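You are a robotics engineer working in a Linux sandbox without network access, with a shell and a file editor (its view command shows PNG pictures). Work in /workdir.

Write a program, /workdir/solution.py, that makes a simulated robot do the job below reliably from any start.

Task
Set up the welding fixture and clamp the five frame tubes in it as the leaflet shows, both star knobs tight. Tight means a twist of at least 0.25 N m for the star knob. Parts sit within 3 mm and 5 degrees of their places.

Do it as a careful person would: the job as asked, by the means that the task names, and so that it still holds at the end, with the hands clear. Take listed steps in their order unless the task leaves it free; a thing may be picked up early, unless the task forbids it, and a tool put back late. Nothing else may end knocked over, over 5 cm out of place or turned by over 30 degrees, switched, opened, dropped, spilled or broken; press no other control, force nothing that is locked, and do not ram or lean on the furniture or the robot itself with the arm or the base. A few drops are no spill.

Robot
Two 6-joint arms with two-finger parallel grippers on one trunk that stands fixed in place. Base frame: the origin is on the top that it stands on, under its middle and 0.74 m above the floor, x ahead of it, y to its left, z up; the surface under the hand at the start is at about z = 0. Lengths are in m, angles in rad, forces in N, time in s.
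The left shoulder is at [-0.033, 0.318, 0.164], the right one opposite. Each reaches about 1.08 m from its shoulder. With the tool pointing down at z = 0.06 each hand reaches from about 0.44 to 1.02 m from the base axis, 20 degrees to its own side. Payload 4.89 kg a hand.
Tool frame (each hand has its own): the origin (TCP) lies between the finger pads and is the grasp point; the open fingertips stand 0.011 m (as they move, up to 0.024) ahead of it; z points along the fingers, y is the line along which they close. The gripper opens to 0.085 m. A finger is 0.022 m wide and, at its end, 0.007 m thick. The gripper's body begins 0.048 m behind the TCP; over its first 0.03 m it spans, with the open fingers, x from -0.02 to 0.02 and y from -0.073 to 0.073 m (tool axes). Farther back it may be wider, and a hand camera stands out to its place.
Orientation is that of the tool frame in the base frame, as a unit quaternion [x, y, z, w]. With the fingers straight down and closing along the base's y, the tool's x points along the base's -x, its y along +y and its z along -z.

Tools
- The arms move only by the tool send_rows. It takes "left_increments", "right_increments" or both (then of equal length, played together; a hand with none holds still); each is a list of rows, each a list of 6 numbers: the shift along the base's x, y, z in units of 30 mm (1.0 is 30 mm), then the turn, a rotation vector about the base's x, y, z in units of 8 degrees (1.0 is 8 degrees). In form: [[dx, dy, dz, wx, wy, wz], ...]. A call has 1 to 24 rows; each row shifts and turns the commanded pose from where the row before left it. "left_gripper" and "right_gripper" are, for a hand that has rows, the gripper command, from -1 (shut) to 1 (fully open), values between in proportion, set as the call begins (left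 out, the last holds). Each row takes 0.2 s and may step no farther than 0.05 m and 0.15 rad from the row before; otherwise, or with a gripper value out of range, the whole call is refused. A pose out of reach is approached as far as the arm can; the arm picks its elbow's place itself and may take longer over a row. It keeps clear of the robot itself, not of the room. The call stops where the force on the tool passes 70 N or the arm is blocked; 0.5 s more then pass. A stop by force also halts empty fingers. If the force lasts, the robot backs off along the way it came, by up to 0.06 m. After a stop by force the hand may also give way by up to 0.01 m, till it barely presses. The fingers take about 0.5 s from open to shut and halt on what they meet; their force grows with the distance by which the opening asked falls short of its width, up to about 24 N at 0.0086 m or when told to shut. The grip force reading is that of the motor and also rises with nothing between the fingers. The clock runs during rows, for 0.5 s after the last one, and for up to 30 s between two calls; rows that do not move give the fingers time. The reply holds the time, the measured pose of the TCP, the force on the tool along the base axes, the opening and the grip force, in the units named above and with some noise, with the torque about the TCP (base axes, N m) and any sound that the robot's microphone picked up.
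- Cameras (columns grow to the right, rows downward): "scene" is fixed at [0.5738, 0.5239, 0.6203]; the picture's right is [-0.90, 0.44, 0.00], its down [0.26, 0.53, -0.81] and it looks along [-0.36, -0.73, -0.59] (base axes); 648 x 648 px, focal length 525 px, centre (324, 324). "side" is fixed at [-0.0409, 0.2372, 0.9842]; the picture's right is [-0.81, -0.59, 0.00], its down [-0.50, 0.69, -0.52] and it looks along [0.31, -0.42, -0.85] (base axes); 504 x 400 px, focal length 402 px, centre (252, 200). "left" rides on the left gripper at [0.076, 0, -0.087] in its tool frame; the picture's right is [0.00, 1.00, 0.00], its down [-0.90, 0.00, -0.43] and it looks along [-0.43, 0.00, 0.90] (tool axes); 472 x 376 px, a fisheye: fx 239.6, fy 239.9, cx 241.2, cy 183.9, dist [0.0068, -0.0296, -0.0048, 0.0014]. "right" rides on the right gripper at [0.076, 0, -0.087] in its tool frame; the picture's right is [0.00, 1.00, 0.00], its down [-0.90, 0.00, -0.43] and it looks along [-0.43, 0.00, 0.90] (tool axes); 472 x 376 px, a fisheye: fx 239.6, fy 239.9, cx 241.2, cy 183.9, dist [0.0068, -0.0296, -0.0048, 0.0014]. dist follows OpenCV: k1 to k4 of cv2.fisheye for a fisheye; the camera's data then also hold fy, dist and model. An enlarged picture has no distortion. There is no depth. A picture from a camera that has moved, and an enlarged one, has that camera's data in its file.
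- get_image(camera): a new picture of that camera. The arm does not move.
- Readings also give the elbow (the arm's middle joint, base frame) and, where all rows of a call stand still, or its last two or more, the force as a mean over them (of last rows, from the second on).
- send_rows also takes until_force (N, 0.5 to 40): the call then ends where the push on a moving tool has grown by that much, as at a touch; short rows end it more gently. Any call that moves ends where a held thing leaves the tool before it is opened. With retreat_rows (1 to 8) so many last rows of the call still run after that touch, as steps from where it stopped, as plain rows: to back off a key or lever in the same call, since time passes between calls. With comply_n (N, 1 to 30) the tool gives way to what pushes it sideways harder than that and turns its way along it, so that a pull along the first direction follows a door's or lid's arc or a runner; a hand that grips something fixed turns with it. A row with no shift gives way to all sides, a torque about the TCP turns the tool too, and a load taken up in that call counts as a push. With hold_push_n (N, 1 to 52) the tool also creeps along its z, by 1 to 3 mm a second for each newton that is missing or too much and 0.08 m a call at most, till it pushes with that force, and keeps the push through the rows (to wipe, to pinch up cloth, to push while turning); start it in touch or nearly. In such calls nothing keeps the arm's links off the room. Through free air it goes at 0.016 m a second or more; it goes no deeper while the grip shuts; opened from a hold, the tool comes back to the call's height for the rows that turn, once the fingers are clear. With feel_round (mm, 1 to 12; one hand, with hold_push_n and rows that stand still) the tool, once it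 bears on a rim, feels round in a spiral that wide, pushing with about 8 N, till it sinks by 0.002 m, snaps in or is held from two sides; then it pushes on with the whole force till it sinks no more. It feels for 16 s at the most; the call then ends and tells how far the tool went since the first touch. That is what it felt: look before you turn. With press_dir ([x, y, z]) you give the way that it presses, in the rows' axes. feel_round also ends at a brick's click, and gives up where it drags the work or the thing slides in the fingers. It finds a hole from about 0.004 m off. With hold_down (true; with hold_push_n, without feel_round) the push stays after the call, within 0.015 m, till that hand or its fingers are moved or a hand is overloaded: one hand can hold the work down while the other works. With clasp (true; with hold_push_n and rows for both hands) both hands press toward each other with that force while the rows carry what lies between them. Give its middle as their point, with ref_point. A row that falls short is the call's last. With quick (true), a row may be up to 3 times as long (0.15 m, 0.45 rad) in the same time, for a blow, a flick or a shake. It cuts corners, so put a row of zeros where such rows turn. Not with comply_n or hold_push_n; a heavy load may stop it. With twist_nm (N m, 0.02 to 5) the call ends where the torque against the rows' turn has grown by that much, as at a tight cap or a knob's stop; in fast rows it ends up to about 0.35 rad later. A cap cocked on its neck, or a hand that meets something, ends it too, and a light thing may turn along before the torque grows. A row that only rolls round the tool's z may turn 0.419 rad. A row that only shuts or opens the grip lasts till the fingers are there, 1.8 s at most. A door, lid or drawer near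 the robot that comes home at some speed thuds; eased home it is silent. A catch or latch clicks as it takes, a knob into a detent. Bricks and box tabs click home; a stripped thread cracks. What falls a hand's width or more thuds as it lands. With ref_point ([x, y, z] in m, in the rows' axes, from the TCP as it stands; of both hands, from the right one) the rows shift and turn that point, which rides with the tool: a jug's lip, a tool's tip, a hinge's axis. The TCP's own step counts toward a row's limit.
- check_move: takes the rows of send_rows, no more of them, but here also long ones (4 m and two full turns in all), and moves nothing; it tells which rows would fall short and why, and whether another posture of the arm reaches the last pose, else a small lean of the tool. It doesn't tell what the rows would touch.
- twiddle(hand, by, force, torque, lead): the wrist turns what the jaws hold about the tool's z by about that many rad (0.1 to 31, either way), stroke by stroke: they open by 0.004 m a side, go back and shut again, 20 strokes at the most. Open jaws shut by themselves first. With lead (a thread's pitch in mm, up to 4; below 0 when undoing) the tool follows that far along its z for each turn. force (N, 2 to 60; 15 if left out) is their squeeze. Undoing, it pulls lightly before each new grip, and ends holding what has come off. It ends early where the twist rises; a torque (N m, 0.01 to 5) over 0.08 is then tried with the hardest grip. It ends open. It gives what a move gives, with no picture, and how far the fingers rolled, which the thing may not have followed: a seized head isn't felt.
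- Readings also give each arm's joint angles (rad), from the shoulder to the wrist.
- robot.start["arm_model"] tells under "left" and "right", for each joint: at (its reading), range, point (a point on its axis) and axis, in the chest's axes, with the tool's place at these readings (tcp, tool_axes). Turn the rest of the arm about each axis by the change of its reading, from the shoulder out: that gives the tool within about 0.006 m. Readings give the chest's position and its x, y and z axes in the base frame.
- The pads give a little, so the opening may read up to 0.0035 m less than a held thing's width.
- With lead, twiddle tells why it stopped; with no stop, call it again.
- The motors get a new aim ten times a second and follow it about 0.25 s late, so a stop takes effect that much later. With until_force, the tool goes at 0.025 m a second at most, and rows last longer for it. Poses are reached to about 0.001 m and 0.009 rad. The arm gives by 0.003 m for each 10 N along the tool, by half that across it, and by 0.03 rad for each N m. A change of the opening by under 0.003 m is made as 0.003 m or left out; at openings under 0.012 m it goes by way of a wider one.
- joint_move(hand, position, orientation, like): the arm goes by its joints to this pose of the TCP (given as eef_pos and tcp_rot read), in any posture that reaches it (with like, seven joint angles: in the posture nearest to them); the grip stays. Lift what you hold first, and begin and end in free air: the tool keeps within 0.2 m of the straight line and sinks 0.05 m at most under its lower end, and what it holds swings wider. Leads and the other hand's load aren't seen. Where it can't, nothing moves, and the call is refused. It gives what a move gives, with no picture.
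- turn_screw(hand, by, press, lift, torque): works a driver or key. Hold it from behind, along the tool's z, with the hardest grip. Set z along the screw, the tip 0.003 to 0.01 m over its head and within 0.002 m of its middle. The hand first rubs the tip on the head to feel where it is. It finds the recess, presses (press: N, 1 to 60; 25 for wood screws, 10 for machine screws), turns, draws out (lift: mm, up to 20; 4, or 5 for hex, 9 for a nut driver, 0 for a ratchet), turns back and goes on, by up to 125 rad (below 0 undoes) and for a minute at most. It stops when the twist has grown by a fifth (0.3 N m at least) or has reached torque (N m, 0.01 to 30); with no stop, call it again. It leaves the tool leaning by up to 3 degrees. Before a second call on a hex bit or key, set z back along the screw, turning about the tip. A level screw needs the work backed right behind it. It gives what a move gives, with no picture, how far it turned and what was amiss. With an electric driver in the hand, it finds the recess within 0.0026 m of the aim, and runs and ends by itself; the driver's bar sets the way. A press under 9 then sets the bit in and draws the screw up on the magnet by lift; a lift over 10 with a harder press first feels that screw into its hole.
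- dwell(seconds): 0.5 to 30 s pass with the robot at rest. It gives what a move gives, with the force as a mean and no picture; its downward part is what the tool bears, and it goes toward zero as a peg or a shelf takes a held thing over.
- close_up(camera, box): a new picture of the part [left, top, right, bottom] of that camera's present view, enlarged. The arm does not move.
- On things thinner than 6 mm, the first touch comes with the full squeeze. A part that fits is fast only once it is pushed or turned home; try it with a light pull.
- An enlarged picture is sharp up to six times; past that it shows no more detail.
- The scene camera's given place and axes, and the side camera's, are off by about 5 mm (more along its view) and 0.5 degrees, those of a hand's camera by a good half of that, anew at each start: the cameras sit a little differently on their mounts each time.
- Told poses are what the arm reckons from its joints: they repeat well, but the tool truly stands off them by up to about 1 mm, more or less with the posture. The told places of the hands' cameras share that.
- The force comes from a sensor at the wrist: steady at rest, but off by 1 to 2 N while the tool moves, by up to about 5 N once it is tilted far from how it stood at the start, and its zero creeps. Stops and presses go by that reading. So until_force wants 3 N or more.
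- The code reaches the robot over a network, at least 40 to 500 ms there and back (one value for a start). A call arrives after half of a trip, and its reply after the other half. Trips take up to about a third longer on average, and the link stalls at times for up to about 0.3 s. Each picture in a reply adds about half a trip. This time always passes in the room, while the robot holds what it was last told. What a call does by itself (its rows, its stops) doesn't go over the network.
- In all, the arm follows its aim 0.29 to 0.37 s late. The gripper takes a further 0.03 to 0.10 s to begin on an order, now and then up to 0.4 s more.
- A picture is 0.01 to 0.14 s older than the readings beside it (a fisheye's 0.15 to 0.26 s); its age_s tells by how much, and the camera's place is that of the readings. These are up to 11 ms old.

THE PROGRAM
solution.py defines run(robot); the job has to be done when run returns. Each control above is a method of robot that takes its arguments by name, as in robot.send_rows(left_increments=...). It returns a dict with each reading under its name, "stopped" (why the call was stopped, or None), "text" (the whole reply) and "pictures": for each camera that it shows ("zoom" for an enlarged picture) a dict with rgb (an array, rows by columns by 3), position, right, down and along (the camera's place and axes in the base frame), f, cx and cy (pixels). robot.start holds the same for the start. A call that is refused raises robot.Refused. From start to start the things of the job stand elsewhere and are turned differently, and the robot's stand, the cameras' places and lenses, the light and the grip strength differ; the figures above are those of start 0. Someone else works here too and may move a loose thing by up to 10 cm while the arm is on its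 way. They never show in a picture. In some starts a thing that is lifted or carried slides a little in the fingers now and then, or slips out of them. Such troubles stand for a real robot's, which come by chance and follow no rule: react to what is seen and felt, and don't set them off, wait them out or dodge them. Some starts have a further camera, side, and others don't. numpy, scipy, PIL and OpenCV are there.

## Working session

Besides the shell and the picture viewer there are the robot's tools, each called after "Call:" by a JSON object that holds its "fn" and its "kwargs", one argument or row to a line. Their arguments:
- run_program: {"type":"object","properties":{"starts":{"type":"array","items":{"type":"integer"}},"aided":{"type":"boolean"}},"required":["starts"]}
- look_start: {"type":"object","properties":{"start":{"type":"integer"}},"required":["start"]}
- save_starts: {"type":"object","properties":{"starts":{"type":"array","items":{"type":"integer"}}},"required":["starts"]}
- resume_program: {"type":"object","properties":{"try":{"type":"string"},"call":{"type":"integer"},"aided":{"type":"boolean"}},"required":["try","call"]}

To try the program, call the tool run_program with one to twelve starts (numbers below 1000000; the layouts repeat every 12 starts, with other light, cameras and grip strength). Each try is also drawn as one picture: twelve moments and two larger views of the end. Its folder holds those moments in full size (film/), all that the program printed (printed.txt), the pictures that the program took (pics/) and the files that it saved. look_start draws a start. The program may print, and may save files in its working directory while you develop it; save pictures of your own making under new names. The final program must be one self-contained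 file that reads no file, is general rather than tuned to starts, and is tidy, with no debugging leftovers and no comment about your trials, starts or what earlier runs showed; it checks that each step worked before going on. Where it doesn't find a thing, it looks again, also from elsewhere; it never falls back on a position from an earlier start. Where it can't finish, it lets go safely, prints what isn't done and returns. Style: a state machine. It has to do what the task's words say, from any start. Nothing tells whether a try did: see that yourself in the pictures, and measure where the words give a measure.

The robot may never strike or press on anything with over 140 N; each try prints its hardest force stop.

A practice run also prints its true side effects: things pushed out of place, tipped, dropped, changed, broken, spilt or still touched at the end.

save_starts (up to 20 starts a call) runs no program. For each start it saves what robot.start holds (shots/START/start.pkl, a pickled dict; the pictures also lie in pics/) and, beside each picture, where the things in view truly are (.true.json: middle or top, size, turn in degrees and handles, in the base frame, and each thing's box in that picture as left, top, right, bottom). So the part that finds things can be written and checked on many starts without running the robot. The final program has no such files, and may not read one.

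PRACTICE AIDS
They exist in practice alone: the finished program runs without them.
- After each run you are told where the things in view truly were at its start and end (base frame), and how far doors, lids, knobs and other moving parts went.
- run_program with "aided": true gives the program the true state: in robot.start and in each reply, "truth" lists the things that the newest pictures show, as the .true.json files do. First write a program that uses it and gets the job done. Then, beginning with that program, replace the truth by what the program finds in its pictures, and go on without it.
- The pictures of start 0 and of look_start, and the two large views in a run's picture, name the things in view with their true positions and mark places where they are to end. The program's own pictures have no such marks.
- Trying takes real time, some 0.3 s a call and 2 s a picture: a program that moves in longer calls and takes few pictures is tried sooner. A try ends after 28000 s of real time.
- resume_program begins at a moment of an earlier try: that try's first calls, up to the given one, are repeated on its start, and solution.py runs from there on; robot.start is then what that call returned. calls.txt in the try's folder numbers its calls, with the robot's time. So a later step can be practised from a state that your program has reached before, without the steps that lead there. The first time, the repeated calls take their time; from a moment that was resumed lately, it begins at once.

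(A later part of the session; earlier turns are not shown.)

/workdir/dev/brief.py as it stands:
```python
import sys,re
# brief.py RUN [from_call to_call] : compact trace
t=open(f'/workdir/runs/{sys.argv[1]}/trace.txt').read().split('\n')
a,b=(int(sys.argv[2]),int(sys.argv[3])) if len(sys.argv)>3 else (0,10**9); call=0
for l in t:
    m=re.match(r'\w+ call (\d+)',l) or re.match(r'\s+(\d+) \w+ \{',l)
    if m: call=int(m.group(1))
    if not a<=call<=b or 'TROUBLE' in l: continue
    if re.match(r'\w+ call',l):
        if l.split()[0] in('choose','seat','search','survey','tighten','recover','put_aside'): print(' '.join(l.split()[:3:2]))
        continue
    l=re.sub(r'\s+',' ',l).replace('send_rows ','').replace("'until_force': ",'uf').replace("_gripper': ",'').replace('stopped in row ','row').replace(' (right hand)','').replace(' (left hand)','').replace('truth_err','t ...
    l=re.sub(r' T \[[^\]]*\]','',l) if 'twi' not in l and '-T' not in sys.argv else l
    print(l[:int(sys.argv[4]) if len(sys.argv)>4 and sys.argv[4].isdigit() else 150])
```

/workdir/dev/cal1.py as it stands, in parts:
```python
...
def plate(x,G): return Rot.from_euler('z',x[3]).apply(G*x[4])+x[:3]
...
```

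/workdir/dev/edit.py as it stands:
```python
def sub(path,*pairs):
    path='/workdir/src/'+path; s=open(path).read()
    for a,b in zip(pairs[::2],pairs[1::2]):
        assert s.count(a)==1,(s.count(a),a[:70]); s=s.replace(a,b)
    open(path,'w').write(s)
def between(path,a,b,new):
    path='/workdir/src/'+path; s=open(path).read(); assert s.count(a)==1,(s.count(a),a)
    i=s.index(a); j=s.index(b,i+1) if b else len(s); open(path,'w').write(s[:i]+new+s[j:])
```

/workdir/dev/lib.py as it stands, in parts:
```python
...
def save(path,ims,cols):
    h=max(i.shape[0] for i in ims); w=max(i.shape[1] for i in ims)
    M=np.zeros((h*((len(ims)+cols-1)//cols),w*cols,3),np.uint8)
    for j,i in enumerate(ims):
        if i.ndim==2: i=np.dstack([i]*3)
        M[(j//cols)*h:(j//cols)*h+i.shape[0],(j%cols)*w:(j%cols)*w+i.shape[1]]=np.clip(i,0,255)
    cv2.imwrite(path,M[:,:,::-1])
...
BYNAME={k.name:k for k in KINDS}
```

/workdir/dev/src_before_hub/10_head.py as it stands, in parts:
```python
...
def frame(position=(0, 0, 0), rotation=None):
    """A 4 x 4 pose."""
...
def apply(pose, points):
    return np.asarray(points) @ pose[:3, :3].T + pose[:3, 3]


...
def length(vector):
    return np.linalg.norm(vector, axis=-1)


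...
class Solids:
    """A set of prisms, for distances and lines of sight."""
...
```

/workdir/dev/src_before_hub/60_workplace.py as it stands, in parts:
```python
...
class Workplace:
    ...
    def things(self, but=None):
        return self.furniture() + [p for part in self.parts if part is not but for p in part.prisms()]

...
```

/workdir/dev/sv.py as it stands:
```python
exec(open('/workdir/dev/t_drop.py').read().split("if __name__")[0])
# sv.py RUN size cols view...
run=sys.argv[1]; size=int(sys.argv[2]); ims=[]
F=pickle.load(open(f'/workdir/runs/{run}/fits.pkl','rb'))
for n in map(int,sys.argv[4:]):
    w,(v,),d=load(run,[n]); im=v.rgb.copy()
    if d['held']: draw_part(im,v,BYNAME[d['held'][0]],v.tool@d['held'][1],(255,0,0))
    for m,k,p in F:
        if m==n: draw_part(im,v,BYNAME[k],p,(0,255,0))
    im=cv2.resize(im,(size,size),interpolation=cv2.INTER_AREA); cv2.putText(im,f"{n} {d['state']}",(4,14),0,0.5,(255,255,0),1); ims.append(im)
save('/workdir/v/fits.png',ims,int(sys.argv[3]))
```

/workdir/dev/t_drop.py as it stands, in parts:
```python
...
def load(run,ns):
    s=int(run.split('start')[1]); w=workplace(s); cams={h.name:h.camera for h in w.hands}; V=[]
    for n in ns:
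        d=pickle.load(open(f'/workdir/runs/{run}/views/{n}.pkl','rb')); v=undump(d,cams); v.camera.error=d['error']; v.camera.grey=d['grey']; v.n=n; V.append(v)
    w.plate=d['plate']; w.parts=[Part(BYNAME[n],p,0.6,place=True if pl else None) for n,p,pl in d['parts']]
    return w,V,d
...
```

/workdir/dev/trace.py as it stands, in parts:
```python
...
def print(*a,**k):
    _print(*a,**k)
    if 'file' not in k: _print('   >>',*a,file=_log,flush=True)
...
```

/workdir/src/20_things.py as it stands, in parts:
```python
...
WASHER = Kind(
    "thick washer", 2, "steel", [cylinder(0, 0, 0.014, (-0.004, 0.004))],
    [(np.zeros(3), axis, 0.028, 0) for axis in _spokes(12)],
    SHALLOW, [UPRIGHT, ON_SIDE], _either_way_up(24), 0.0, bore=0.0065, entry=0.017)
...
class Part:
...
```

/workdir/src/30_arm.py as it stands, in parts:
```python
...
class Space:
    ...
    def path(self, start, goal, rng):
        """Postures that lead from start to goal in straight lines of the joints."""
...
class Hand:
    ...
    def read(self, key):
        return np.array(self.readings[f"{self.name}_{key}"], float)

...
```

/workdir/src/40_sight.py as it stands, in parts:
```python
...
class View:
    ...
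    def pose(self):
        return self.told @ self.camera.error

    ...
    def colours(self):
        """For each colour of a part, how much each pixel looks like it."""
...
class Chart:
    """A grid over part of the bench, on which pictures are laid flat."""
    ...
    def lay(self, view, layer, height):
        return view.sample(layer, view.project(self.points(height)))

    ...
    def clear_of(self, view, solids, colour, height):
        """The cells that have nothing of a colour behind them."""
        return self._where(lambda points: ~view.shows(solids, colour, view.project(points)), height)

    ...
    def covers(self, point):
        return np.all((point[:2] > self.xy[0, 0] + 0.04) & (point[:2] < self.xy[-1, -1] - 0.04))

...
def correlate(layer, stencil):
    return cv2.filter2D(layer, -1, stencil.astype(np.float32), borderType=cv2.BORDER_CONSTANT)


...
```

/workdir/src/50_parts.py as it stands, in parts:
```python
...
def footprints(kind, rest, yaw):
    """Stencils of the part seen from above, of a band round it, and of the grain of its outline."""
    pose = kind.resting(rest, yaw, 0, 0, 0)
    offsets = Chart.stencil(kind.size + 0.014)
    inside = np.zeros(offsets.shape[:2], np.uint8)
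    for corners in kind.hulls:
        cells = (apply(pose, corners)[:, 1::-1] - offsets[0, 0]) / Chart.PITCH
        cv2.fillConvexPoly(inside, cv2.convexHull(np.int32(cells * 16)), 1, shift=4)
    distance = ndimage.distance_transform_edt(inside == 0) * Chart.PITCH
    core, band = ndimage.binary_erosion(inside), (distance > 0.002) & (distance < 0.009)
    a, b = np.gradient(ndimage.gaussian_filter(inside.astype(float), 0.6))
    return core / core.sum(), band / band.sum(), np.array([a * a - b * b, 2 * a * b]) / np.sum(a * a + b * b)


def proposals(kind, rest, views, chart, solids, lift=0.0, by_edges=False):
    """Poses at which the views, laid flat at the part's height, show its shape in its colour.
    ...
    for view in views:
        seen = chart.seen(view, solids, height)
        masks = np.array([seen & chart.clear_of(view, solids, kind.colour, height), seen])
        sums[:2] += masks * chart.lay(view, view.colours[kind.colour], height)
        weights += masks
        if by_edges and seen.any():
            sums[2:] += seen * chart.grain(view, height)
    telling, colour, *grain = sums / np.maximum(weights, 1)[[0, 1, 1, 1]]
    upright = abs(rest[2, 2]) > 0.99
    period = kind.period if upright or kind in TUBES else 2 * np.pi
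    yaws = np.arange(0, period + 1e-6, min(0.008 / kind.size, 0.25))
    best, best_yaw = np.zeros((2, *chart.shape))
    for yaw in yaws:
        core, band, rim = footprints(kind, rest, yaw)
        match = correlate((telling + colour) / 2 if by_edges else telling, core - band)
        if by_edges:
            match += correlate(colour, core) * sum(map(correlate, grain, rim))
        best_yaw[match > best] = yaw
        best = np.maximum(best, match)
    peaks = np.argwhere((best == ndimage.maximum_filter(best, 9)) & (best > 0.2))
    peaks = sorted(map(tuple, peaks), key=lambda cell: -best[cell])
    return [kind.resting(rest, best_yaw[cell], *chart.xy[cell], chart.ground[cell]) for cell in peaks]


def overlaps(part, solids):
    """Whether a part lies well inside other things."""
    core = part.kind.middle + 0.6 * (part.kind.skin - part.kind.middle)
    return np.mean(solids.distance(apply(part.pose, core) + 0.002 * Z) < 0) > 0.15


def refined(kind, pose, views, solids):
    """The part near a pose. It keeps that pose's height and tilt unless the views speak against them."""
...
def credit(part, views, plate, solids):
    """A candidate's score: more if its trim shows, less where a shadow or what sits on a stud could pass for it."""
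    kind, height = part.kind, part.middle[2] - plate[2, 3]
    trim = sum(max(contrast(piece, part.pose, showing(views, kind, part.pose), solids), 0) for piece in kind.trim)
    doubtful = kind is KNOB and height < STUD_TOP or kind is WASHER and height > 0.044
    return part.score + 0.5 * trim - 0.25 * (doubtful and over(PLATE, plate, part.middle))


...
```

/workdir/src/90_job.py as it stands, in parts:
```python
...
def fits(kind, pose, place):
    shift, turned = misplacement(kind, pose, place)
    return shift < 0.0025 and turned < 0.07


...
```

```bash
cd /workdir; python dev/brief.py 029_start91 730 2125 200 | grep -v "^ [0-9]* {" | grep -v "^recover\|^search" | head -230
```

```text
 >> DROP clamp bar [0.4117 -0.4679 0.1271]
 >> carry: dropped
 stock v107-110 47s gone []
 found clamp bar 0.60 [0.427 -0.494 .077] up [0. -0.49 0.87] te [-0.2 0.7 -0.1] tilt 145 
choose 756
 >> choose: no hand can get hold of the clamp bar
 stock v111-114 45s gone []
 found clamp bar 0.66 [0.427 -0.494 .078] up [0. -0.53 0.85] te [-0.2 0.5 0.6] tilt 145 
choose 771
 >> choose: no hand can get hold of the clamp bar
 stock v115-118 49s gone []
 found clamp bar 0.64 [0.426 -0.495 .077] up [0. -0.5 0.86] te [-0.6 0.5 -0.1] tilt 145 
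choose 787
 >> choose: no hand can get hold of the clamp bar
 stock v119-122 43s gone []
 found clamp bar 0.47 [0.406 -0.614 .081] up [0. 0.67 0.74] te [0.6 -0.1 10.9] tilt 0 
choose 801
 plan right stop pin [0.406 -0.665 .052] -> [.07 -0.31 -.03] cost 0.9 tilt 0/0
 inspect v123 stop pin score 0.99/0.35 at [0.405 -0.664 .052] te [-0.3 0.9 0.] tilt 0
 plan right stop pin [0.405 -0.664 .052] -> [.07 -0.31 -.03] cost 1.4 tilt 0/0
 approach v124 stop pin score 0.99/0.35 at [0.405 -0.664 .052] te [-0.5 1.4 0.] tilt 0
 held v125 te [-0.3 1. -0.2] tilt 0
seat 816
choose 821
 stock v126-129 43s gone []
 found clamp bar 0.39 [0.427 -0.501 .093] up [0. 0.97 0.23] te [-0.1 -6.2 16.4] tilt 145 
choose 835
 plan right clamp bar [0.427 -0.501 .093] -> [-.05 -0.34 -.03] cost 20.4 tilt 13/24
 approach v130 clamp bar score 0.32/0.39 at [0.427 -0.501 .093] te [0.3 -6. 16.4] tilt 145
 >> grasp: the fingers shut to 0 mm on the clamp bar
 stock v131-134 47s gone []
 found clamp bar 0.65 [0.427 -0.494 .077] up [0. -0.52 0.85] te [-0.3 0.8 0.4] tilt 145 
survey 860
 stock v135-152 114s gone [clamp bar]
 found clamp bar 0.67 [0.427 -0.494 .077] up [0. -0.55 0.84] te [-0.2 0.7 0.4] tilt 145 
 found star knob 0.55 [0.109 -0.952 .022] up [0. 0. 1.] 
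 known [(sher, np.float64(0.85)), (sher, np.float64(0.72)), (knob, np.float64(0.5)), ( pin, 0.35), ( bar, np.float64(0.67)), (knob, np.float64(0.55))]
choose 914
 stock v153-156 15s gone []
 found clamp bar 0.65 [0.427 -0.494 .077] up [0. -0.54 0.84] te [-0.3 0.8 0.1] tilt 145 
choose 926
 >> choose: no hand can get hold of the clamp bar
 stock v157-160 15s gone []
 found clamp bar 0.61 [0.427 -0.494 .077] up [-0. 0.5 0.87] te [-0.4 0.7 -0.2] tilt 145 
choose 940
 >> choose: no hand can get hold of the clamp bar
 stock v161-164 14s gone []
 found clamp bar 0.38 [0.443 -0.494 .077] up [-0. -0.54 0.84] te [15.7 0.8 0.5] tilt 145 
choose 954
 >> choose: no hand can get hold of the clamp bar
 stock v165-168 16s gone []
 found clamp bar 0.64 [0.427 -0.495 .078] up [0. 0.51 0.86] te [-0.4 0.5 0.6] tilt 145 
choose 969
 >> choose: no hand can get hold of the clamp bar
 stock v169-172 15s gone []
 found clamp bar 0.66 [0.427 -0.495 .077] up [0. -0.51 0.86] te [-0.3 0.5 0.2] tilt 145 
survey 984
 stock v173-190 52s gone [clamp bar]
 found clamp bar 0.68 [0.427 -0.494 .077] up [-0. -0.51 0.86] te [-0.4 0.6 -0.5] tilt 145 
 known [(sher, np.float64(0.85)), (sher, np.float64(0.72)), (knob, np.float64(0.5)), ( pin, 0.35), (knob, np.float64(0.55)), ( bar, np.float64(0.68))]
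choose 1039
 stock v191-194 16s gone []
 found clamp bar 0.67 [0.427 -0.495 .077] up [0. -0.53 0.85] te [-0.3 0.5 0.2] tilt 145 
choose 1052
 >> choose: no hand can get hold of the clamp bar
 stock v195-198 16s gone []
 found clamp bar 0.63 [0.426 -0.494 .077] up [0. -0.5 0.87] te [-0.5 0.6 0.4] tilt 145 
choose 1068
 >> choose: no hand can get hold of the clamp bar
 stock v199-202 16s gone []
 found clamp bar 0.45 [0.405 -0.614 .081] up [-0. 0.67 0.74] te [0.5 -0. 10.6] tilt 0 
choose 1082
 plan right stop pin [0.406 -0.565 .052] -> [-0.23 -0.22 -.03] cost 1.3 tilt 0/0
 inspect v203 stop pin score 0.99/0.35 at [0.404 -0.565 .052] te [-0.8 0.2 0.] tilt 0
 plan right stop pin [0.404 -0.565 .052] -> [-0.23 -0.22 -.03] cost 1.9 tilt 0/0
 approach v204 stop pin score 1.00/0.35 at [0.404 -0.564 .052] te [-0.8 1.3 0.] tilt 0
 held v205 te [0.5 1.4 -0.3] tilt 1
seat 1098
choose 1103
 stock v206-209 16s gone []
 found clamp bar 0.68 [0.426 -0.494 .077] up [-0. -0.54 0.84] te [-0.6 0.5 0.1] tilt 145 
choose 1116
 >> choose: no hand can get hold of the clamp bar
 stock v210-213 17s gone []
 found clamp bar 0.39 [0.405 -0.615 .08] up [0.12 .06 0.99] te [-0.5 -0.9 10.1] tilt 0 
choose 1131
 plan right clamp bar [0.405 -0.615 .08] -> [-.05 -0.34 -.04] cost 1.6 tilt 8/0
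 approach v214 clamp bar score 0.53/0.39 at [0.405 -0.615 .08] te [-0.3 -0.8 10.1] tilt 0
 >> grasp: the fingers shut to 10 mm on the clamp bar
 stock v215-218 16s gone []
 found clamp bar 0.69 [0.427 -0.495 .077] up [-0. -0.54 0.84] te [-0.4 0.4 0.4] tilt 145 
survey 1156
 stock v219-236 50s gone [clamp bar]
 found clamp bar 0.42 [0.519 -0.487 .068] up [.01 0.97 0.24] 
 known [(sher, np.float64(0.85)), (sher, np.float64(0.72)), (knob, np.float64(0.5)), ( pin, 0.35), (knob, np.float64(0.55)), ( pin, 0.35), ( bar, np.float64(0.42))]
choose 1216
 plan right clamp bar [0.519 -0.487 .068] -> [-.05 -0.34 -.03] cost 21.0 tilt 14/24
 inspect v237 clamp bar score -.09/0.42 at [0.524 -0.487 .068] 
 >> inspect: the clamp bar does not show as it did
 stock v238-241 15s gone []
 found clamp bar 0.59 [0.427 -0.494 .077] up [0. -0.53 0.85] te [-0.1 0.6 0.5] tilt 145 
survey 1234
 stock v242-259 48s gone [clamp bar]
 found clamp bar 0.66 [0.427 -0.494 .078] up [0. -0.55 0.84] te [-0.3 0.7 0.7] tilt 145 
 known [(sher, np.float64(0.85)), (sher, np.float64(0.72)), (knob, np.float64(0.5)), ( pin, 0.35), (knob, np.float64(0.55)), ( pin, 0.35), ( bar, np.float64(0.66))]
choose 1288
 stock v260-263 16s gone []
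 found clamp bar 0.54 [0.427 -0.494 .077] up [-0. 0.54 0.84] te [-0.1 0.8 0.3] tilt 145 
choose 1300
 >> choose: no hand can get hold of the clamp bar
 stock v264-267 16s gone []
 found clamp bar 0.64 [0.427 -0.495 .077] up [0. 0.51 0.86] te [-0.4 0.4 0.4] tilt 145 
choose 1315
 >> choose: no hand can get hold of the clamp bar
 stock v268-271 15s gone []
 found clamp bar 0.67 [0.427 -0.494 .077] up [-0. 0.54 0.84] te [0.1 0.6 0.4] tilt 145 
choose 1330
 >> choose: no hand can get hold of the clamp bar
 stock v272-275 16s gone []
 found clamp bar 0.64 [0.427 -0.495 .077] up [0. -0.5 0.87] te [-0.4 0.5 0.3] tilt 145 
survey 1346
 stock v276-293 48s gone [clamp bar]
 found clamp bar 0.73 [0.428 -0.494 .076] up [0. 0.48 0.88] te [1.1 0.6 -1.5] tilt 145 
 known [(sher, np.float64(0.85)), (sher, np.float64(0.72)), (knob, np.float64(0.5)), ( pin, 0.35), (knob, np.float64(0.55)), ( pin, 0.35), ( bar, np.float64(0.73))]
choose 1408
 stock v294-297 15s gone []
 found clamp bar 0.64 [0.427 -0.495 .077] up [0. -0.5 0.87] te [-0.5 0.5 -0.5] tilt 145 
choose 1421
 >> choose: no hand can get hold of the clamp bar
 stock v298-301 14s gone []
 found clamp bar 0.65 [0.427 -0.495 .077] up [-0. 0.52 0.85] te [-0. 0.4 0.2] tilt 145 
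choose 1435
 >> choose: no hand can get hold of the clamp bar
 stock v302-305 15s gone []
 found clamp bar 0.62 [0.427 -0.494 .077] up [0. -0.52 0.86] te [-0.4 1. 0.1] tilt 145 
choose 1449
 >> choose: no hand can get hold of the clamp bar
 stock v306-309 15s gone []
 found clamp bar 0.40 [0.444 -0.494 .077] up [0. 0.49 0.87] te [17.1 0.9 -0.2] tilt 145 
choose 1463
 >> choose: no hand can get hold of the clamp bar
 stock v310-313 15s gone []
 found clamp bar 0.54 [0.427 -0.494 .078] up [0. -0.53 0.85] te [-0.2 0.6 0.7] tilt 145 
choose 1477
 >> choose: no hand can get hold of the clamp bar
 stock v314-317 14s gone []
 found clamp bar 0.53 [0.427 -0.494 .077] up [0. 0.51 0.86] te [0.1 0.6 0.2] tilt 145 
choose 1491
 >> choose: no hand can get hold of the clamp bar
 stock v318-321 14s gone []
 found clamp bar 0.40 [0.445 -0.494 .077] up [-0. 0.52 0.85] te [17.7 0.8 0.3] tilt 145 
choose 1506
 >> choose: no hand can get hold of the clamp bar
 stock v322-325 15s gone []
 found clamp bar 0.65 [0.427 -0.494 .077] up [-0. 0.51 0.86] te [-0.5 0.6 0.] tilt 145 
choose 1522
 >> choose: no hand can get hold of the clamp bar
 stock v326-329 14s gone []
 found clamp bar 0.36 [0.534 -0.612 .061] up [-.08 0.21 0.98] 
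choose 1536
 plan right stop pin [0.476 -0.85 .026] -> step 5, stop pin 1 of 4 cost 0.9 tilt 0/0
 inspect v330 stop pin score 0.98/0.35 at [0.475 -0.85 .026] te [-0.4 -0.1 0.] tilt 0
 plan right stop pin [0.475 -0.85 .026] -> step 5, stop pin 1 of 4 cost 0.7 tilt 0/0
 approach v331 stop pin score 0.98/0.35 at [0.475 -0.85 .026] te [-0. 0.2 0.] tilt 0
 held v332 te [-0.2 0. -0.6] tilt 1
seat 1551
 depth right stop pin -.0
choose 1556
 verify v333 stop pin score 0.98/.00 at [0.404 -0.665 .052] te [-0.7 0.4 0.] tilt 0
 pressed right stop pin 0.4 tilt 0 te [1.3 0. 0.] tilt 0
choose 1565
 plan right stop pin [0.176 -0.76 .026] -> step 5, stop pin 2 of 4 cost 1.1 tilt 0/0
 inspect v334 stop pin score 0.98/0.35 at [0.173 -0.76 .026] te [-1.5 1.2 0.] tilt 0
 plan right stop pin [0.173 -0.76 .026] -> step 5, stop pin 2 of 4 cost 1.1 tilt 0/0
 approach v335 stop pin score 0.98/0.35 at [0.174 -0.76 .026] te [-0.8 1.1 0.] tilt 0
 >> DROP stop pin [0.406 -0.5654 0.1022]
 >> carry: dropped
 stock v336-339 2s gone []
 found stop pin 0.91 [0.406 -0.565 .052] up [0. 0. 1.] te [1.3 0. 0.] tilt 0 ADOPTED
choose 1598
 verify v340 stop pin score 0.99/.00 at [0.405 -0.565 .052] te [0.1 0.5 0.] tilt 0
 pressed right stop pin 0.4 tilt 0 te [1.3 0. 0.] tilt 0
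choose 1606
 stock v341-344 15s gone []
 found clamp bar 0.56 [0.427 -0.495 .077] up [0. 0.52 0.85] te [-0.4 0.5 -0.] tilt 145 
choose 1620
 >> choose: no hand can get hold of the clamp bar
 stock v345-348 16s gone []
 found clamp bar 0.54 [0.427 -0.495 .077] up [0. -0.5 0.87] te [-0.1 0.3 0.4] tilt 145 
choose 1634
 >> choose: no hand can get hold of the clamp bar
 stock v349-352 16s gone []
 found clamp bar 0.37 [0.403 -0.602 .091] up [-.01 0.99 0.15] te [-1.6 12.1 21.5] tilt 0 
choose 1648
 plan right clamp bar [0.403 -0.602 .091] -> [.07 -0.31 -.03] cost 20.7 tilt 8/24
 approach v353 clamp bar score 0.23/0.37 at [0.403 -0.602 .091] te [-1.7 12. 21.5] tilt 0
 >> grasp: the fingers shut to 0 mm on the clamp bar
 stock v354-357 17s gone []
 found clamp bar 0.39 [0.404 -0.616 .083] up [-0. 0.81 0.59] te [-1. -1.6 13.1] tilt 0 
choose 1674
 plan right stop pin [0.406 -0.665 .052] -> [.07 -0.31 -.03] cost 1.5 tilt 0/0
 inspect v358 stop pin score 0.97/0.35 at [0.405 -0.664 .052] te [-0.3 0.7 0.] tilt 0
 plan right stop pin [0.405 -0.664 .052] -> [.07 -0.31 -.03] cost 2.0 tilt 0/0
 approach v359 stop pin score 1.00/0.35 at [0.404 -0.665 .052] te [-0.7 -0.2 0.] tilt 0
 held v360 te [-0.7 -1.2 -0.1] tilt 1
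seat 1689
choose 1694
 stock v361-364 15s gone []
 found clamp bar 0.51 [0.404 -0.616 .083] up [-0. 0.83 0.55] te [-0.5 -2.1 12.8] tilt 0 
choose 1707
 plan right stop pin [0.406 -0.565 .052] -> [-0.23 -0.22 -.03] cost 1.9 tilt 0/0
 inspect v365 stop pin score 0.99/0.35 at [0.405 -0.565 .052] te [0.4 0.3 0.] tilt 0
 plan right stop pin [0.405 -0.565 .052] -> [-0.23 -0.22 -.03] cost 2.5 tilt 0/0
 approach v366 stop pin score 1.00/0.35 at [0.405 -0.564 .052] te [-0.2 1.3 0.] tilt 0
 held v367 te [-0.6 1.2 -0.4] tilt 0
seat 1724
choose 1729
 stock v368-371 15s gone []
 found clamp bar 0.46 [0.538 -0.505 .07] up [-.01 0.73 0.69] 
choose 1742
 plan right stop pin [0.476 -0.85 .026] -> step 5, stop pin 1 of 4 cost 1.1 tilt 0/0
 inspect v372 stop pin score 0.98/0.35 at [0.476 -0.848 .026] te [-0.1 0.2 0.] tilt 0
 plan right stop pin [0.476 -0.848 .026] -> step 5, stop pin 1 of 4 cost 1.1 tilt 0/0
 approach v373 stop pin score 0.98/0.35 at [0.476 -0.848 .026] te [-0.3 -0.1 -0.] tilt 0
 held v374 te [0.3 0.7 -0.1] tilt 0
seat 1757
 depth right stop pin -0.1
choose 1762
 verify v375 stop pin score 0.98/.00 at [0.404 -0.664 .052] te [-0.8 0.5 0.] tilt 0
 pressed right stop pin 0.3 tilt 0 te [1.3 0. 0.] tilt 0
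```

```bash
cd /workdir; cat dev/t_cal.py | head -30; cat dev/t_drop.py | head -30; ls runs | sed 's/_.*//' | uniq -c | tail -12
```

```text
exec(open('/workdir/dev/t_drop.py').read().split("if __name__")[0])
def cal_views(run):
    s=int(run.split('start')[1]); w=workplace(s); cams={h.name:h.camera for h in w.hands}; V={'left':[],'right':[]}; first={}; last={}
    for n in range(40):
        d=pickle.load(open(f'/workdir/runs/{run}/views/{n}.pkl','rb'))
        if d['state']=='calibrate': v=undump(d,cams); v.n=n; V[d['name']].append(v); first.setdefault(d['name'],d['plate'])
        if d['state']=='survey': last[d['name']]=d
    return w,cams,V,first,last
if __name__=='__main__':
  run=sys.argv[1]; w,cams,V,first,last=cal_views(run); ims=[]; true=w.plate.copy()
  for name in HANDS:
    w.plate=first[name]; print(name,'start',np.round(np.r_[difference(true,w.plate)],4),len(V[name]))
    plate,mis=calibrate(cams[name],V[name],w.plate,Solids(w.furniture()))
    print('   plate',np.round(np.r_[difference(true,plate)],4),'misfit',round(mis*1000,3),'cam',np.round(np.r_[difference(np.eye(4),cams[name].error)],4))
    for v in V[name]:
        im=v.rgb.copy(); pts,_=rims(v,plate,HOLES,HOLE_RADIUS)
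        for q in v.project(apply(plate,pts)): cv2.circle(im,(int(q[0]),int(q[1])),1,(0,255,0),-1)
        ims.append(cv2.resize(im,(330,330),interpolation=cv2.INTER_AREA))
  save('/workdir/v/fits.png',ims,5)
exec(open('/workdir/dev/lib.py').read())
# t_drop.py RUN kind v0 v1 [x y]
def load(run,ns):
    s=int(run.split('start')[1]); w=workplace(s); cams={h.name:h.camera for h in w.hands}; V=[]
    for n in ns:
        d=pickle.load(open(f'/workdir/runs/{run}/views/{n}.pkl','rb')); v=undump(d,cams); v.camera.error=d['error']; v.camera.grey=d['grey']; v.n=n; V.append(v)
    w.plate=d['plate']; w.parts=[Part(BYNAME[n],p,0.6,place=True if pl else None) for n,p,pl in d['parts']]
    return w,V,d
if __name__=='__main__':
    w,V,d=load(sys.argv[1],range(int(sys.argv[3]),int(sys.argv[4])+1)); kind=[k for k in KINDS if sys.argv[2] in k.name][0]
    spot=np.array([float(a) for a in sys.argv[5:7]]) if len(sys.argv)>5 else d['lost'][1][:2]; reach=0.2+kind.size
    chart=Chart(spot-reach,spot+reach,w.plate); F=[]
    for f in (lying,tumbled):
        t=time.time(); found=sorted(f(kind,1,V,chart,w.plate,w.things()),key=lambda p:-p.score); F+=found
        print(f.__name__,len(found),f'{time.time()-t:.1f}s')
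        for p in found[:3]: print(f'   {p.score:.2f}',np.round(p.middle,4),np.round(p.pose[2,:3],2),'credit',round(credit(p,V,w.plate,Solids(w.things())),2))
    print([(t['centre'],t['tilt']) for t in d.get('truth',[]) if t['name']==kind.name])
    p=max(F,key=lambda p:p.score)
    save('/workdir/v/fits.png',[crop(v,kind,p.pose,300,Solids(w.things())) for v in V],min(4,len(V)))
      1 018
     12 019
     12 020
     12 021
      1 022
      1 023
      1 024
      2 025
      2 026
     12 027
     12 028
      6 029
```

```bash
cd /workdir; OMP_NUM_THREADS=1 python dev/sv.py 029_start92 500 2 155 156 157 158
```

```text
(no output)
```

View /workdir/v/fits.png

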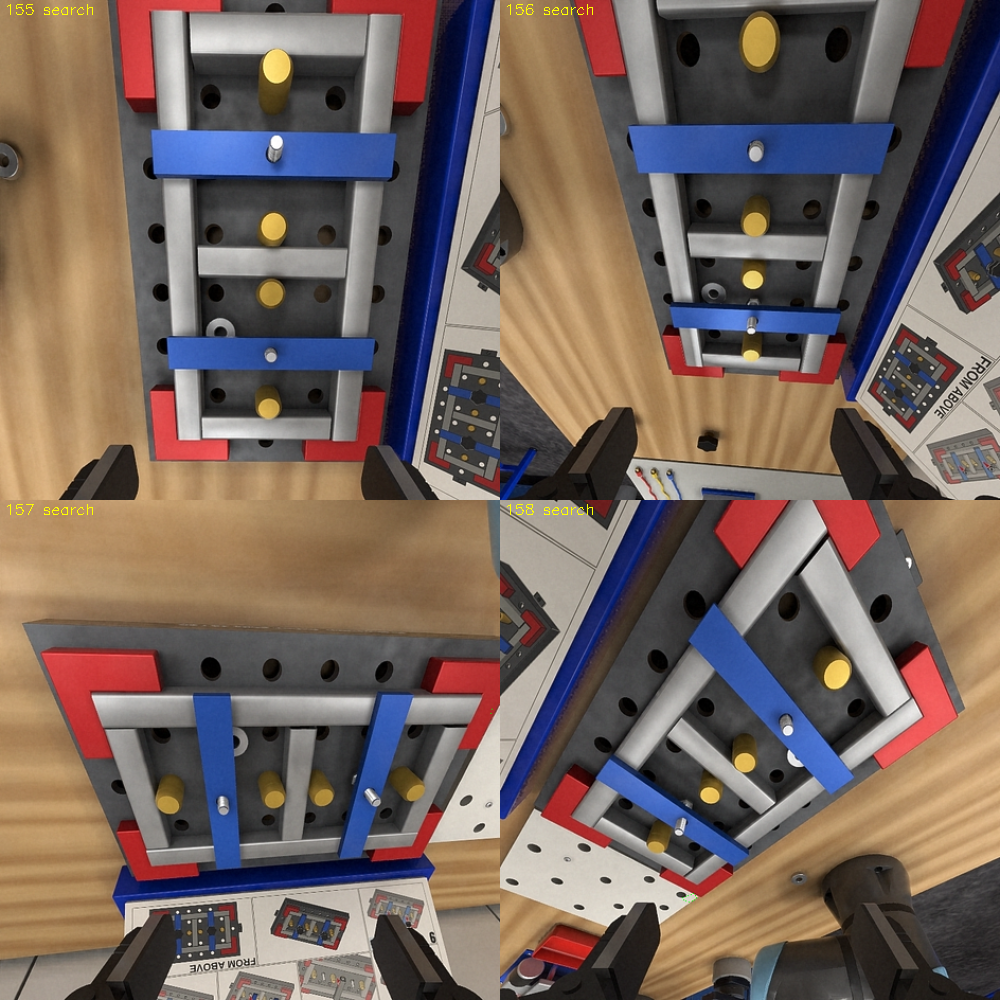

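```bash
cd /workdir; cat > /tmp/t1.py <<'EOF'
exec(open('/workdir/dev/t_drop.py').read().split("if __name__")[0])
w,V,d=load('029_start92',range(155,159)); kind=WASHER
spot=d['lost'][1][:2]; chart=Chart(spot-.2-kind.size,spot+.2+kind.size,w.plate); S=Solids(w.things())
true=frame((0.36,-0.501,0.044)); p=refined(kind,true,V,S); print(p.score,p.middle,overlaps(p,S),credit(p,V,w.plate,S))
P=proposals(kind,kind.rests[0],V,chart,S)
for q in P[:14]: print(np.round(q[:3,3],3),overlaps(Part(kind,q),S), round(refined(kind,q,V,S).score,2))
print([ (k,np.round(q[:3,3],3)) for k,q in enumerate(P) if length(q[:2,3]-true[:2,3])<0.02])
height=0.008
ims=[]
for view in V:
    seen=chart.seen(view,S,height); clear=chart.clear_of(view,S,kind.colour,height); c=chart.lay(view,view.colours[kind.colour],height)
    ims.append(cv2.resize(np.uint8(np.dstack([c*255*(0.3+0.7*seen),c*255*(0.3+0.7*(seen&clear)),c*255*0.3+60*~seen])),None,fx=2,fy=2,interpolation=cv2.INTER_NEAREST))
save('/workdir/v/fits.png',ims,2)
EOF
OMP_NUM_THREADS=1 python /tmp/t1.py; sed -n 1,150p src/40_sight.py
```

```text
0.5963896002482485 [ 0.3592 -0.5017  0.044 ] False 0.5963896002482485
[ 0.389 -0.62   0.044] False 0.06
[ 0.425 -0.62   0.044] False 0.06
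[ 0.293 -0.534  0.044] False 0.04
[ 0.295 -0.348  0.044] False 0.06
[ 0.295 -0.484  0.044] False 0.05
[ 0.295 -0.442  0.044] False 0.06
[ 0.285 -0.618  0.044] False 0.13
[ 0.295 -0.392  0.044] False 0.06
[ 0.513 -0.394  0.044] False 0.05
[ 0.369 -0.546  0.044] False 0.03
[ 0.513 -0.354  0.044] False 0.03
[ 0.513 -0.444  0.044] False 0.05
[ 0.377 -0.402  0.044] False 0.02
[ 0.375 -0.326  0.044] False 0.05
[(15, array([ 0.363, -0.486,  0.044]))]
# ------------------------------------------------------------------ pictures

PIXEL_MIDDLE = 0.25
GAMMA = 2.2


def told_pose(picture):
    axes = np.array([picture["right"], picture["down"], picture["along"]]).T
    return frame(picture["position"], Rotation.from_matrix(axes).as_matrix())


def above(values, level, softness):
    return special.expit((values - level) / softness).astype(np.float32)


class Camera:
    """A hand's fisheye camera, and what is learnt about it on the way."""

    def __init__(self, name, picture, tool):
        self.name = name
        self.mount = inverse(tool) @ told_pose(picture)
        self.focal, self.centre = picture["f"], np.array([picture["cx"], picture["cy"]])
        self.size = np.array(picture["rgb"].shape[1::-1])
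        self.error = np.eye(4)          # the true camera in the frame of the told one
        self.grey = None                # the plate's colour as this camera shows it

    def pixels(self, tool, points):
        local = apply(inverse(tool @ self.mount), points)
        return self.centre + self.focal * unit(local[:, :2]) * angle(local, Z)[:, None]

    def box(self, tool, points):
        """The square part of the fisheye picture that holds the points."""
        pixels = np.clip(self.pixels(tool, points), 0, self.size)
        low, high = pixels.min(0), pixels.max(0)
        side = np.clip(max(high - low), 80, 280)
        corner = np.clip((low + high - side) / 2, 0, self.size - side)
        return [int(v) for v in (*corner, *corner + side)]


class View:
    """An enlarged, undistorted picture, with the robot as it stood in it."""

    def __init__(self, picture, camera, tool, balls, arms):
        self.rgb, self.camera, self.tool = picture["rgb"], camera, tool
        self.told = told_pose(picture)
        self.focal, self.centre = picture["f"], np.array([picture["cx"], picture["cy"]])
        self.size = np.array(self.rgb.shape[1::-1])
        self.balls = np.c_[apply(tool, balls[:, :3]), balls[:, 3]]
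        self.arms = Solids(arms)

    @property
    def pose(self):
        return self.told @ self.camera.error

    @cached_property
    def light(self):
        """The picture in linear light, where a blurred edge stays in its place."""
        return cv2.GaussianBlur((self.rgb.astype(np.float32) / 255) ** GAMMA, (0, 0), 0.7)

    @property
    def logs(self):
        return np.log(cv2.GaussianBlur(self.rgb.astype(np.float32), (0, 0), 0.8) + 4)

    @cached_property
    def colours(self):
        """For each colour of a part, how much each pixel looks like it."""
        red, green, blue = (self.logs - self.camera.grey).transpose(2, 0, 1)
        a, b = (red - green) / 0.23, (green - blue) / 0.34      # the bench's wood is (1, 1)
        warmth = (a + b) / 2
        reddish, bluish = above(a - np.maximum(b, 0), 2, 0.3), above(-warmth, 0.9, 0.2)
        neutral = above(-np.abs(warmth), -0.5, 0.12)
        dark = above(-green - 0.7 * np.maximum(warmth, 0), -0.1, 0.15) * (1 - reddish) * (1 - bluish)
        layers = {"red": reddish, "blue": bluish,
                  "brass": above(b - a / 2, 1, 0.12),
                  "steel": neutral * (above(green, -0.5, 0.15) + above(green, 0.25, 0.12)) / 2,
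                  "black": dark * (1 + above(-green, 0.3, 0.12)) / 2}
        return {colour: layer.astype(np.float16) for colour, layer in layers.items()}

    @cached_property
    def ridges(self):
        """For eight directions, how clearly (0 to 1) an edge runs across it at or next to each pixel."""
        right, down = np.gradient(np.log(cv2.GaussianBlur(self.rgb.astype(np.float32), (0, 0), 1.2) + 12), axis=(1, 0))
        changes = (length(right * float(np.cos(t)) + down * float(np.sin(t))) for t in np.arange(8) * np.pi / 8)
        return np.array([cv2.dilate(c / (c + 0.04), np.ones((3, 3))) for c in changes], np.float16)

    def sharpness(self, points, normals):
        """How clearly an edge runs across each normal at the points."""
        pixels = np.clip(np.rint(self.project(points) - PIXEL_MIDDLE), 0, self.size - 1).astype(int)
        ways = np.rint(np.arctan2(normals[:, 1], normals[:, 0]) * 8 / np.pi).astype(int) % 8
        return self.ridges[ways, pixels[..., 1], pixels[..., 0]].astype(float)

    def shows(self, solids, colour, pixels):
        """At which pixels the first of the solids in the line of sight has that colour."""
        rays = unit(np.c_[(pixels - self.centre) / self.focal, np.ones(len(pixels))]) @ self.pose[:3, :3].T
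        ranges = solids.of_colour(colour).first_hit(self.pose[:3, 3], rays)
        shown = np.isfinite(ranges)
        if shown.any():
            shown[shown] = ranges[shown] < solids.first_hit(self.pose[:3, 3], rays[shown]) + 1e-6
        return shown

    def project(self, points, pose=None):
        local = apply(inverse(self.pose if pose is None else pose), points)
        return self.centre + self.focal * local[..., :2] / np.maximum(local[..., 2:], 1e-3)

    def scale(self, points):
        """Pixels per metre at the points."""
        return self.focal / np.maximum(apply(inverse(self.pose), points)[..., 2], 1e-3)

    def sees(self, points, solids, border=3):
        """Which points lie in the picture and are not hidden."""
        pixels, eye = self.project(points), self.pose[:3, 3]
        seen = np.all((pixels > border) & (pixels < self.size - 1 - border), axis=1)
        rays = points[seen] - eye
        free = np.min([solids.first_hit(eye, unit(rays)), self.arms.first_hit(eye, unit(rays)),
                       first_ball_hit(eye, unit(rays), self.balls)], axis=0)
        seen[seen] = free > length(rays) - 0.003
        return seen

    def sample(self, layer, pixels):
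        """A layer of the picture at a two-dimensional array of pixels."""
        maps = (pixels - PIXEL_MIDDLE).astype(np.float32)
        return cv2.remap(np.asarray(layer, np.float32), maps, None, cv2.INTER_LINEAR, borderMode=cv2.BORDER_REPLICATE)

    def edges(self, points, normals, reach, inside):
        """Find an outline near where it is expected.

        It is sought along each point's outward normal in the picture, as a sharp change of
        colour at which the layer `inside` falls off. Returns its pixels and their weights.
        """
        pixels = self.project(points)
        spans = np.maximum(reach * self.scale(points), 2.5)
        steps = np.linspace(-1.5, 1.5, 49)
        lines = pixels[:, None] + (spans[:, None] * steps)[..., None] * normals[:, None]
        beside = normals[:, None, ::-1] * (1.5, -1.5)
        colour = sum(self.sample(self.light, lines + k * beside) for k in (-1, 0, 1)) / 3
        change = length(ndimage.gaussian_filter1d(colour, 1.0, axis=1, order=1))
        fall = -ndimage.gaussian_filter1d(self.sample(inside, lines), 4.0, axis=1, order=1) * 10
        merit = np.sqrt(change) * (0.1 + np.clip(fall, 0, 1)) * np.exp(-steps ** 2 / 2) * (np.abs(steps) <= 1)
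        peaks = (change >= np.roll(change, 1, 1)) & (change >= np.roll(change, -1, 1))
        best = np.argmax(merit * peaks, axis=1).clip(1, len(steps) - 2)
        rows = np.arange(len(points))
        before, peak, after = (change[rows, best + k] for k in (-1, 0, 1))
        fraction = np.clip((after - before) / np.maximum(4 * peak - 2 * before - 2 * after, 1e-9), -0.5, 0.5)
        offsets = spans * np.interp(best + fraction, np.arange(len(steps)), steps)
        contrast = peak / (spans * (steps[1] - steps[0])) / (colour[rows, best].mean(1) + 0.005)
        weights = np.clip(contrast / 0.08, 0, 1) * np.clip(0.3 + fall[rows, best], 0, 1) * peaks[rows, best]
        return pixels + offsets[:, None] * normals, weights


class Chart:
```

View /workdir/v/fits.png

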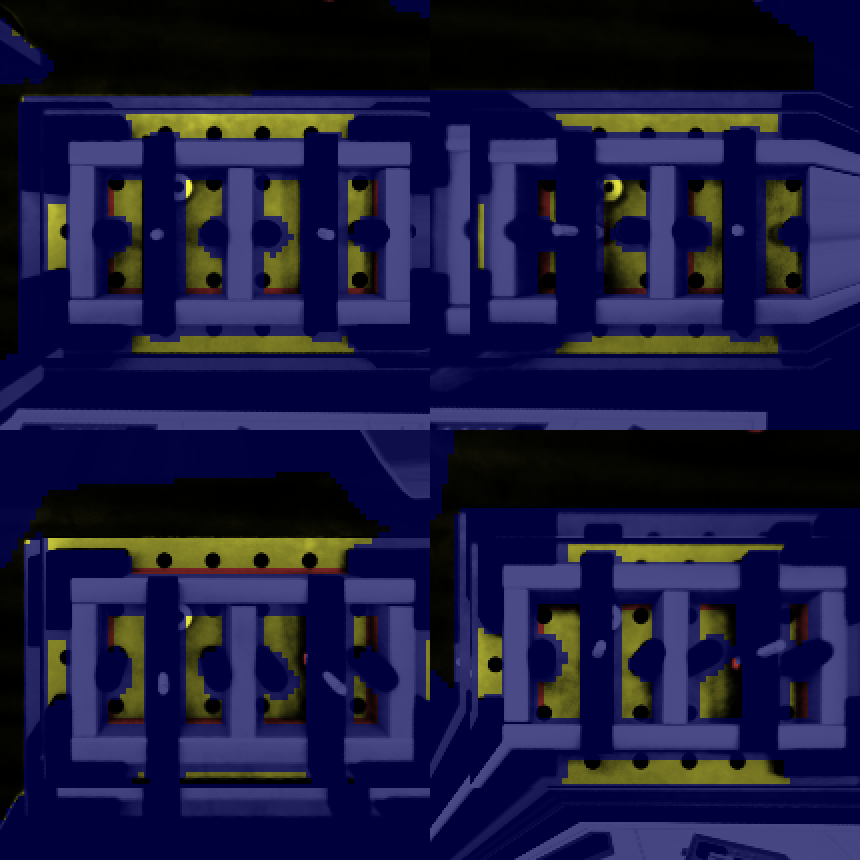

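```bash
cd /workdir; cp -r src dev/src_029; cat > /tmp/e2.py <<'EOF'
import sys; sys.path.insert(0,'/workdir/dev')
from edit import *
sub('50_parts.py','''    core, band = ndimage.binary_erosion(inside), (distance > 0.002) & (distance < 0.009)
''','''    core = ndimage.binary_erosion(inside) & (length(offsets) >= kind.bore * abs(pose[2, 2]))
    band = (distance > 0.002) & (distance < 0.009)
''',
'''        match = correlate((telling + colour) / 2 if by_edges else telling, core - band)
        if by_edges:
            match += correlate(colour, core) * sum(map(correlate, grain, rim))
''','''        match = (correlate(shade, core) / np.maximum(correlate(known, core), 0.6)
                 - correlate(shade, band) / np.maximum(correlate(known, band), 0.1))
        if by_edges:
            match += correlate(colour, core) * sum(map(correlate, grain, rim))
''',
'''    upright = abs(rest[2, 2]) > 0.99
''','''    shade, known = (telling + colour) / 2 if by_edges else telling, np.minimum(weights[int(by_edges)], 1)
    upright = abs(rest[2, 2]) > 0.99
''')
EOF
python /tmp/e2.py; OMP_NUM_THREADS=1 python /tmp/t1.py
cat > dev/t_prop.py <<'EOF'
exec(open('/workdir/dev/t_drop.py').read().split("if __name__")[0])
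import re
OLD={}; exec(''.join(open(f).read() for f in sorted(glob.glob('/workdir/dev/src_029/*.py'))),OLD)
G=dict(globals()); import types
old_fp=types.FunctionType(OLD['footprints'].__code__,G); G['footprints']=old_fp
old=types.FunctionType(OLD['proposals'].__code__,G,argdefs=OLD['proposals'].__defaults__)
R=[]
for run in sys.argv[1:]:
    T=open(f'/workdir/runs/{run}/trace.txt').read(); done=set()
    for a,b in re.findall(r'stock v(\d+)-(\d+)',T):
        a,b=int(a),int(b)
        if b-a>6: continue
        w,V,d=load(run,range(a,b+1))
        if not d.get('truth') or not d['lost']: continue
        kind=BYNAME[d['lost'][0]]; spot=d['lost'][1][:2]; chart=Chart(spot-.2-kind.size,spot+.2+kind.size,w.plate); S=Solids(w.things())
        for t in d['truth']:
            c=np.array(t['centre']); key=(kind.name,*np.round(c,2))
            if t['name']!=kind.name or not chart.covers(c) or key in done: continue
            if any(p.kind is kind and length(p.middle-c)<0.02 for p in w.parts): continue
            done.add(key); ranks=[]
            for f in (old,proposals):
                r=[]
                for rest,lift,e in [(x,0,False) for x in kind.rests[:kind.usual]]+[(x,l,True) for x in kind.rests[:2] for l in (0,.016,.032)]:
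                    P=f(kind,rest,V,chart,S,lift,e)
                    if not e: P=[p for p in P if not overlaps(Part(kind,p),S)]
                    k=[i for i,p in enumerate(P) if length(apply(p,kind.middle)[:2]-c[:2])<max(0.008,kind.size/5)]
                    r.append((e,k[0] if k else 99))
                ranks+=[min(k for e,k in r if not e),min(k for e,k in r if e)]
            R.append(ranks)
            if ranks[:2]!=ranks[2:]: print(run,a,kind.name,np.round(c-w.plate[:3,3],3),t['tilt'],'old',ranks[:2],'new',ranks[2:],flush=True)
R=np.array(R); print(len(R),'lying ok',(R[:,0]<4).sum(),(R[:,2]<4).sum(),'tumbled ok',(R[:,1]<3).sum(),(R[:,3]<3).sum(),'any',((R[:,0]<4)|(R[:,1]<3)).sum(),((R[:,2]<4)|(R[:,3]<3)).sum())
EOF
(OMP_NUM_THREADS=1 timeout 560 python dev/t_prop.py $(ls runs | grep ^029) > /tmp/p1.txt 2>&1 &) ; OMP_NUM_THREADS=1 timeout 560 python dev/t_prop.py $(ls runs | grep ^028 | head -7) > /tmp/p2.txt 2>&1; sleep 5; cat /tmp/p1.txt /tmp/p2.txt
```

```text
0.5963896002482485 [ 0.3592 -0.5017  0.044 ] False 0.5963896002482485
[ 0.291 -0.618  0.044] True 0.13
[ 0.293 -0.532  0.044] False 0.03
[ 0.293 -0.35   0.044] False 0.06
[ 0.361 -0.5    0.044] False 0.6
[ 0.293 -0.444  0.044] False 0.06
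[ 0.293 -0.484  0.044] False 0.05
[ 0.423 -0.622  0.044] False 0.07
[ 0.293 -0.398  0.044] False 0.06
[ 0.389 -0.624  0.044] False 0.08
[(3, array([ 0.361, -0.5  ,  0.044]))]
029_start89 56 corner block [ 0.166  0.281 -0.004] 143 old [0, 0] new [99, 0]
028_start76 108 clamp bar [ 0.023 -0.124  0.041] 11 old [2, 0] new [99, 0]
42 lying ok 39 38 tumbled ok 42 42 any 42 42
```

```bash
cd /workdir; sleep 20; cat /tmp/p1.txt; echo; cat /tmp/p2.txt; pgrep -f t_prop; cat dev/t_find.py | head -40
```

```text
029_start89 56 corner block [ 0.166  0.281 -0.004] 143 old [0, 0] new [99, 0]

028_start76 108 clamp bar [ 0.023 -0.124  0.041] 11 old [2, 0] new [99, 0]
42 lying ok 39 38 tumbled ok 42 42 any 42 42
16145
16154
exec(open('/workdir/dev/lib.py').read())
def centre(p):
    c=p.kind.corners; return apply(p.pose,(c.min(0)+c.max(0))/2)
if __name__=='__main__':
  for path in sys.argv[1:]:
    w,cal,sur,sea=load_survey(path); s=int(path.split('start')[1]); T=truth(s)
    for h in w.hands: h.plate,_=calibrate(h.camera,cal[h.name],w.plate,Solids(w.furniture()))
    w.plate=turn(Z*difference(np.eye(4),w.plate)[1][2],(*w.plate[:2,3],PLATE_TOP))
    t=time.time(); c=apply(w.plate,[(x,y,0) for x in BENCH[0] for y in BENCH[1]])
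    chart=Chart(c.min(0)[:2],c.max(0)[:2],w.plate)
    for k in KINDS: w.parts+=find_parts(k,k.count,sur+cal['right'],chart,w.plate,w.things(),[],FOUND)
    parts=w.parts
    print(path,len(parts),'t',round(time.time()-t,1))
    for k in KINDS:
        out=[]
        for p in parts:
            if p.kind is k:
                d=min([centre(p)-t['centre'] for t in T if t['name']==k.name]+[np.ones(3)],key=length)
                out.append(f"{p.score:.2f} {np.round(d*1000,1) if length(d)<0.03 else np.round(p.middle,3)}"+(f" t{np.degrees(angle(p.pose[:3,2],Z)):.1f}" if k is BLOCK else ''))
        print('  ',k.name,' | '.join(out))
    pickle.dump([(p.kind.name,p.pose) for p in parts],open(f'dev/parts{s}.pkl','wb'))
```

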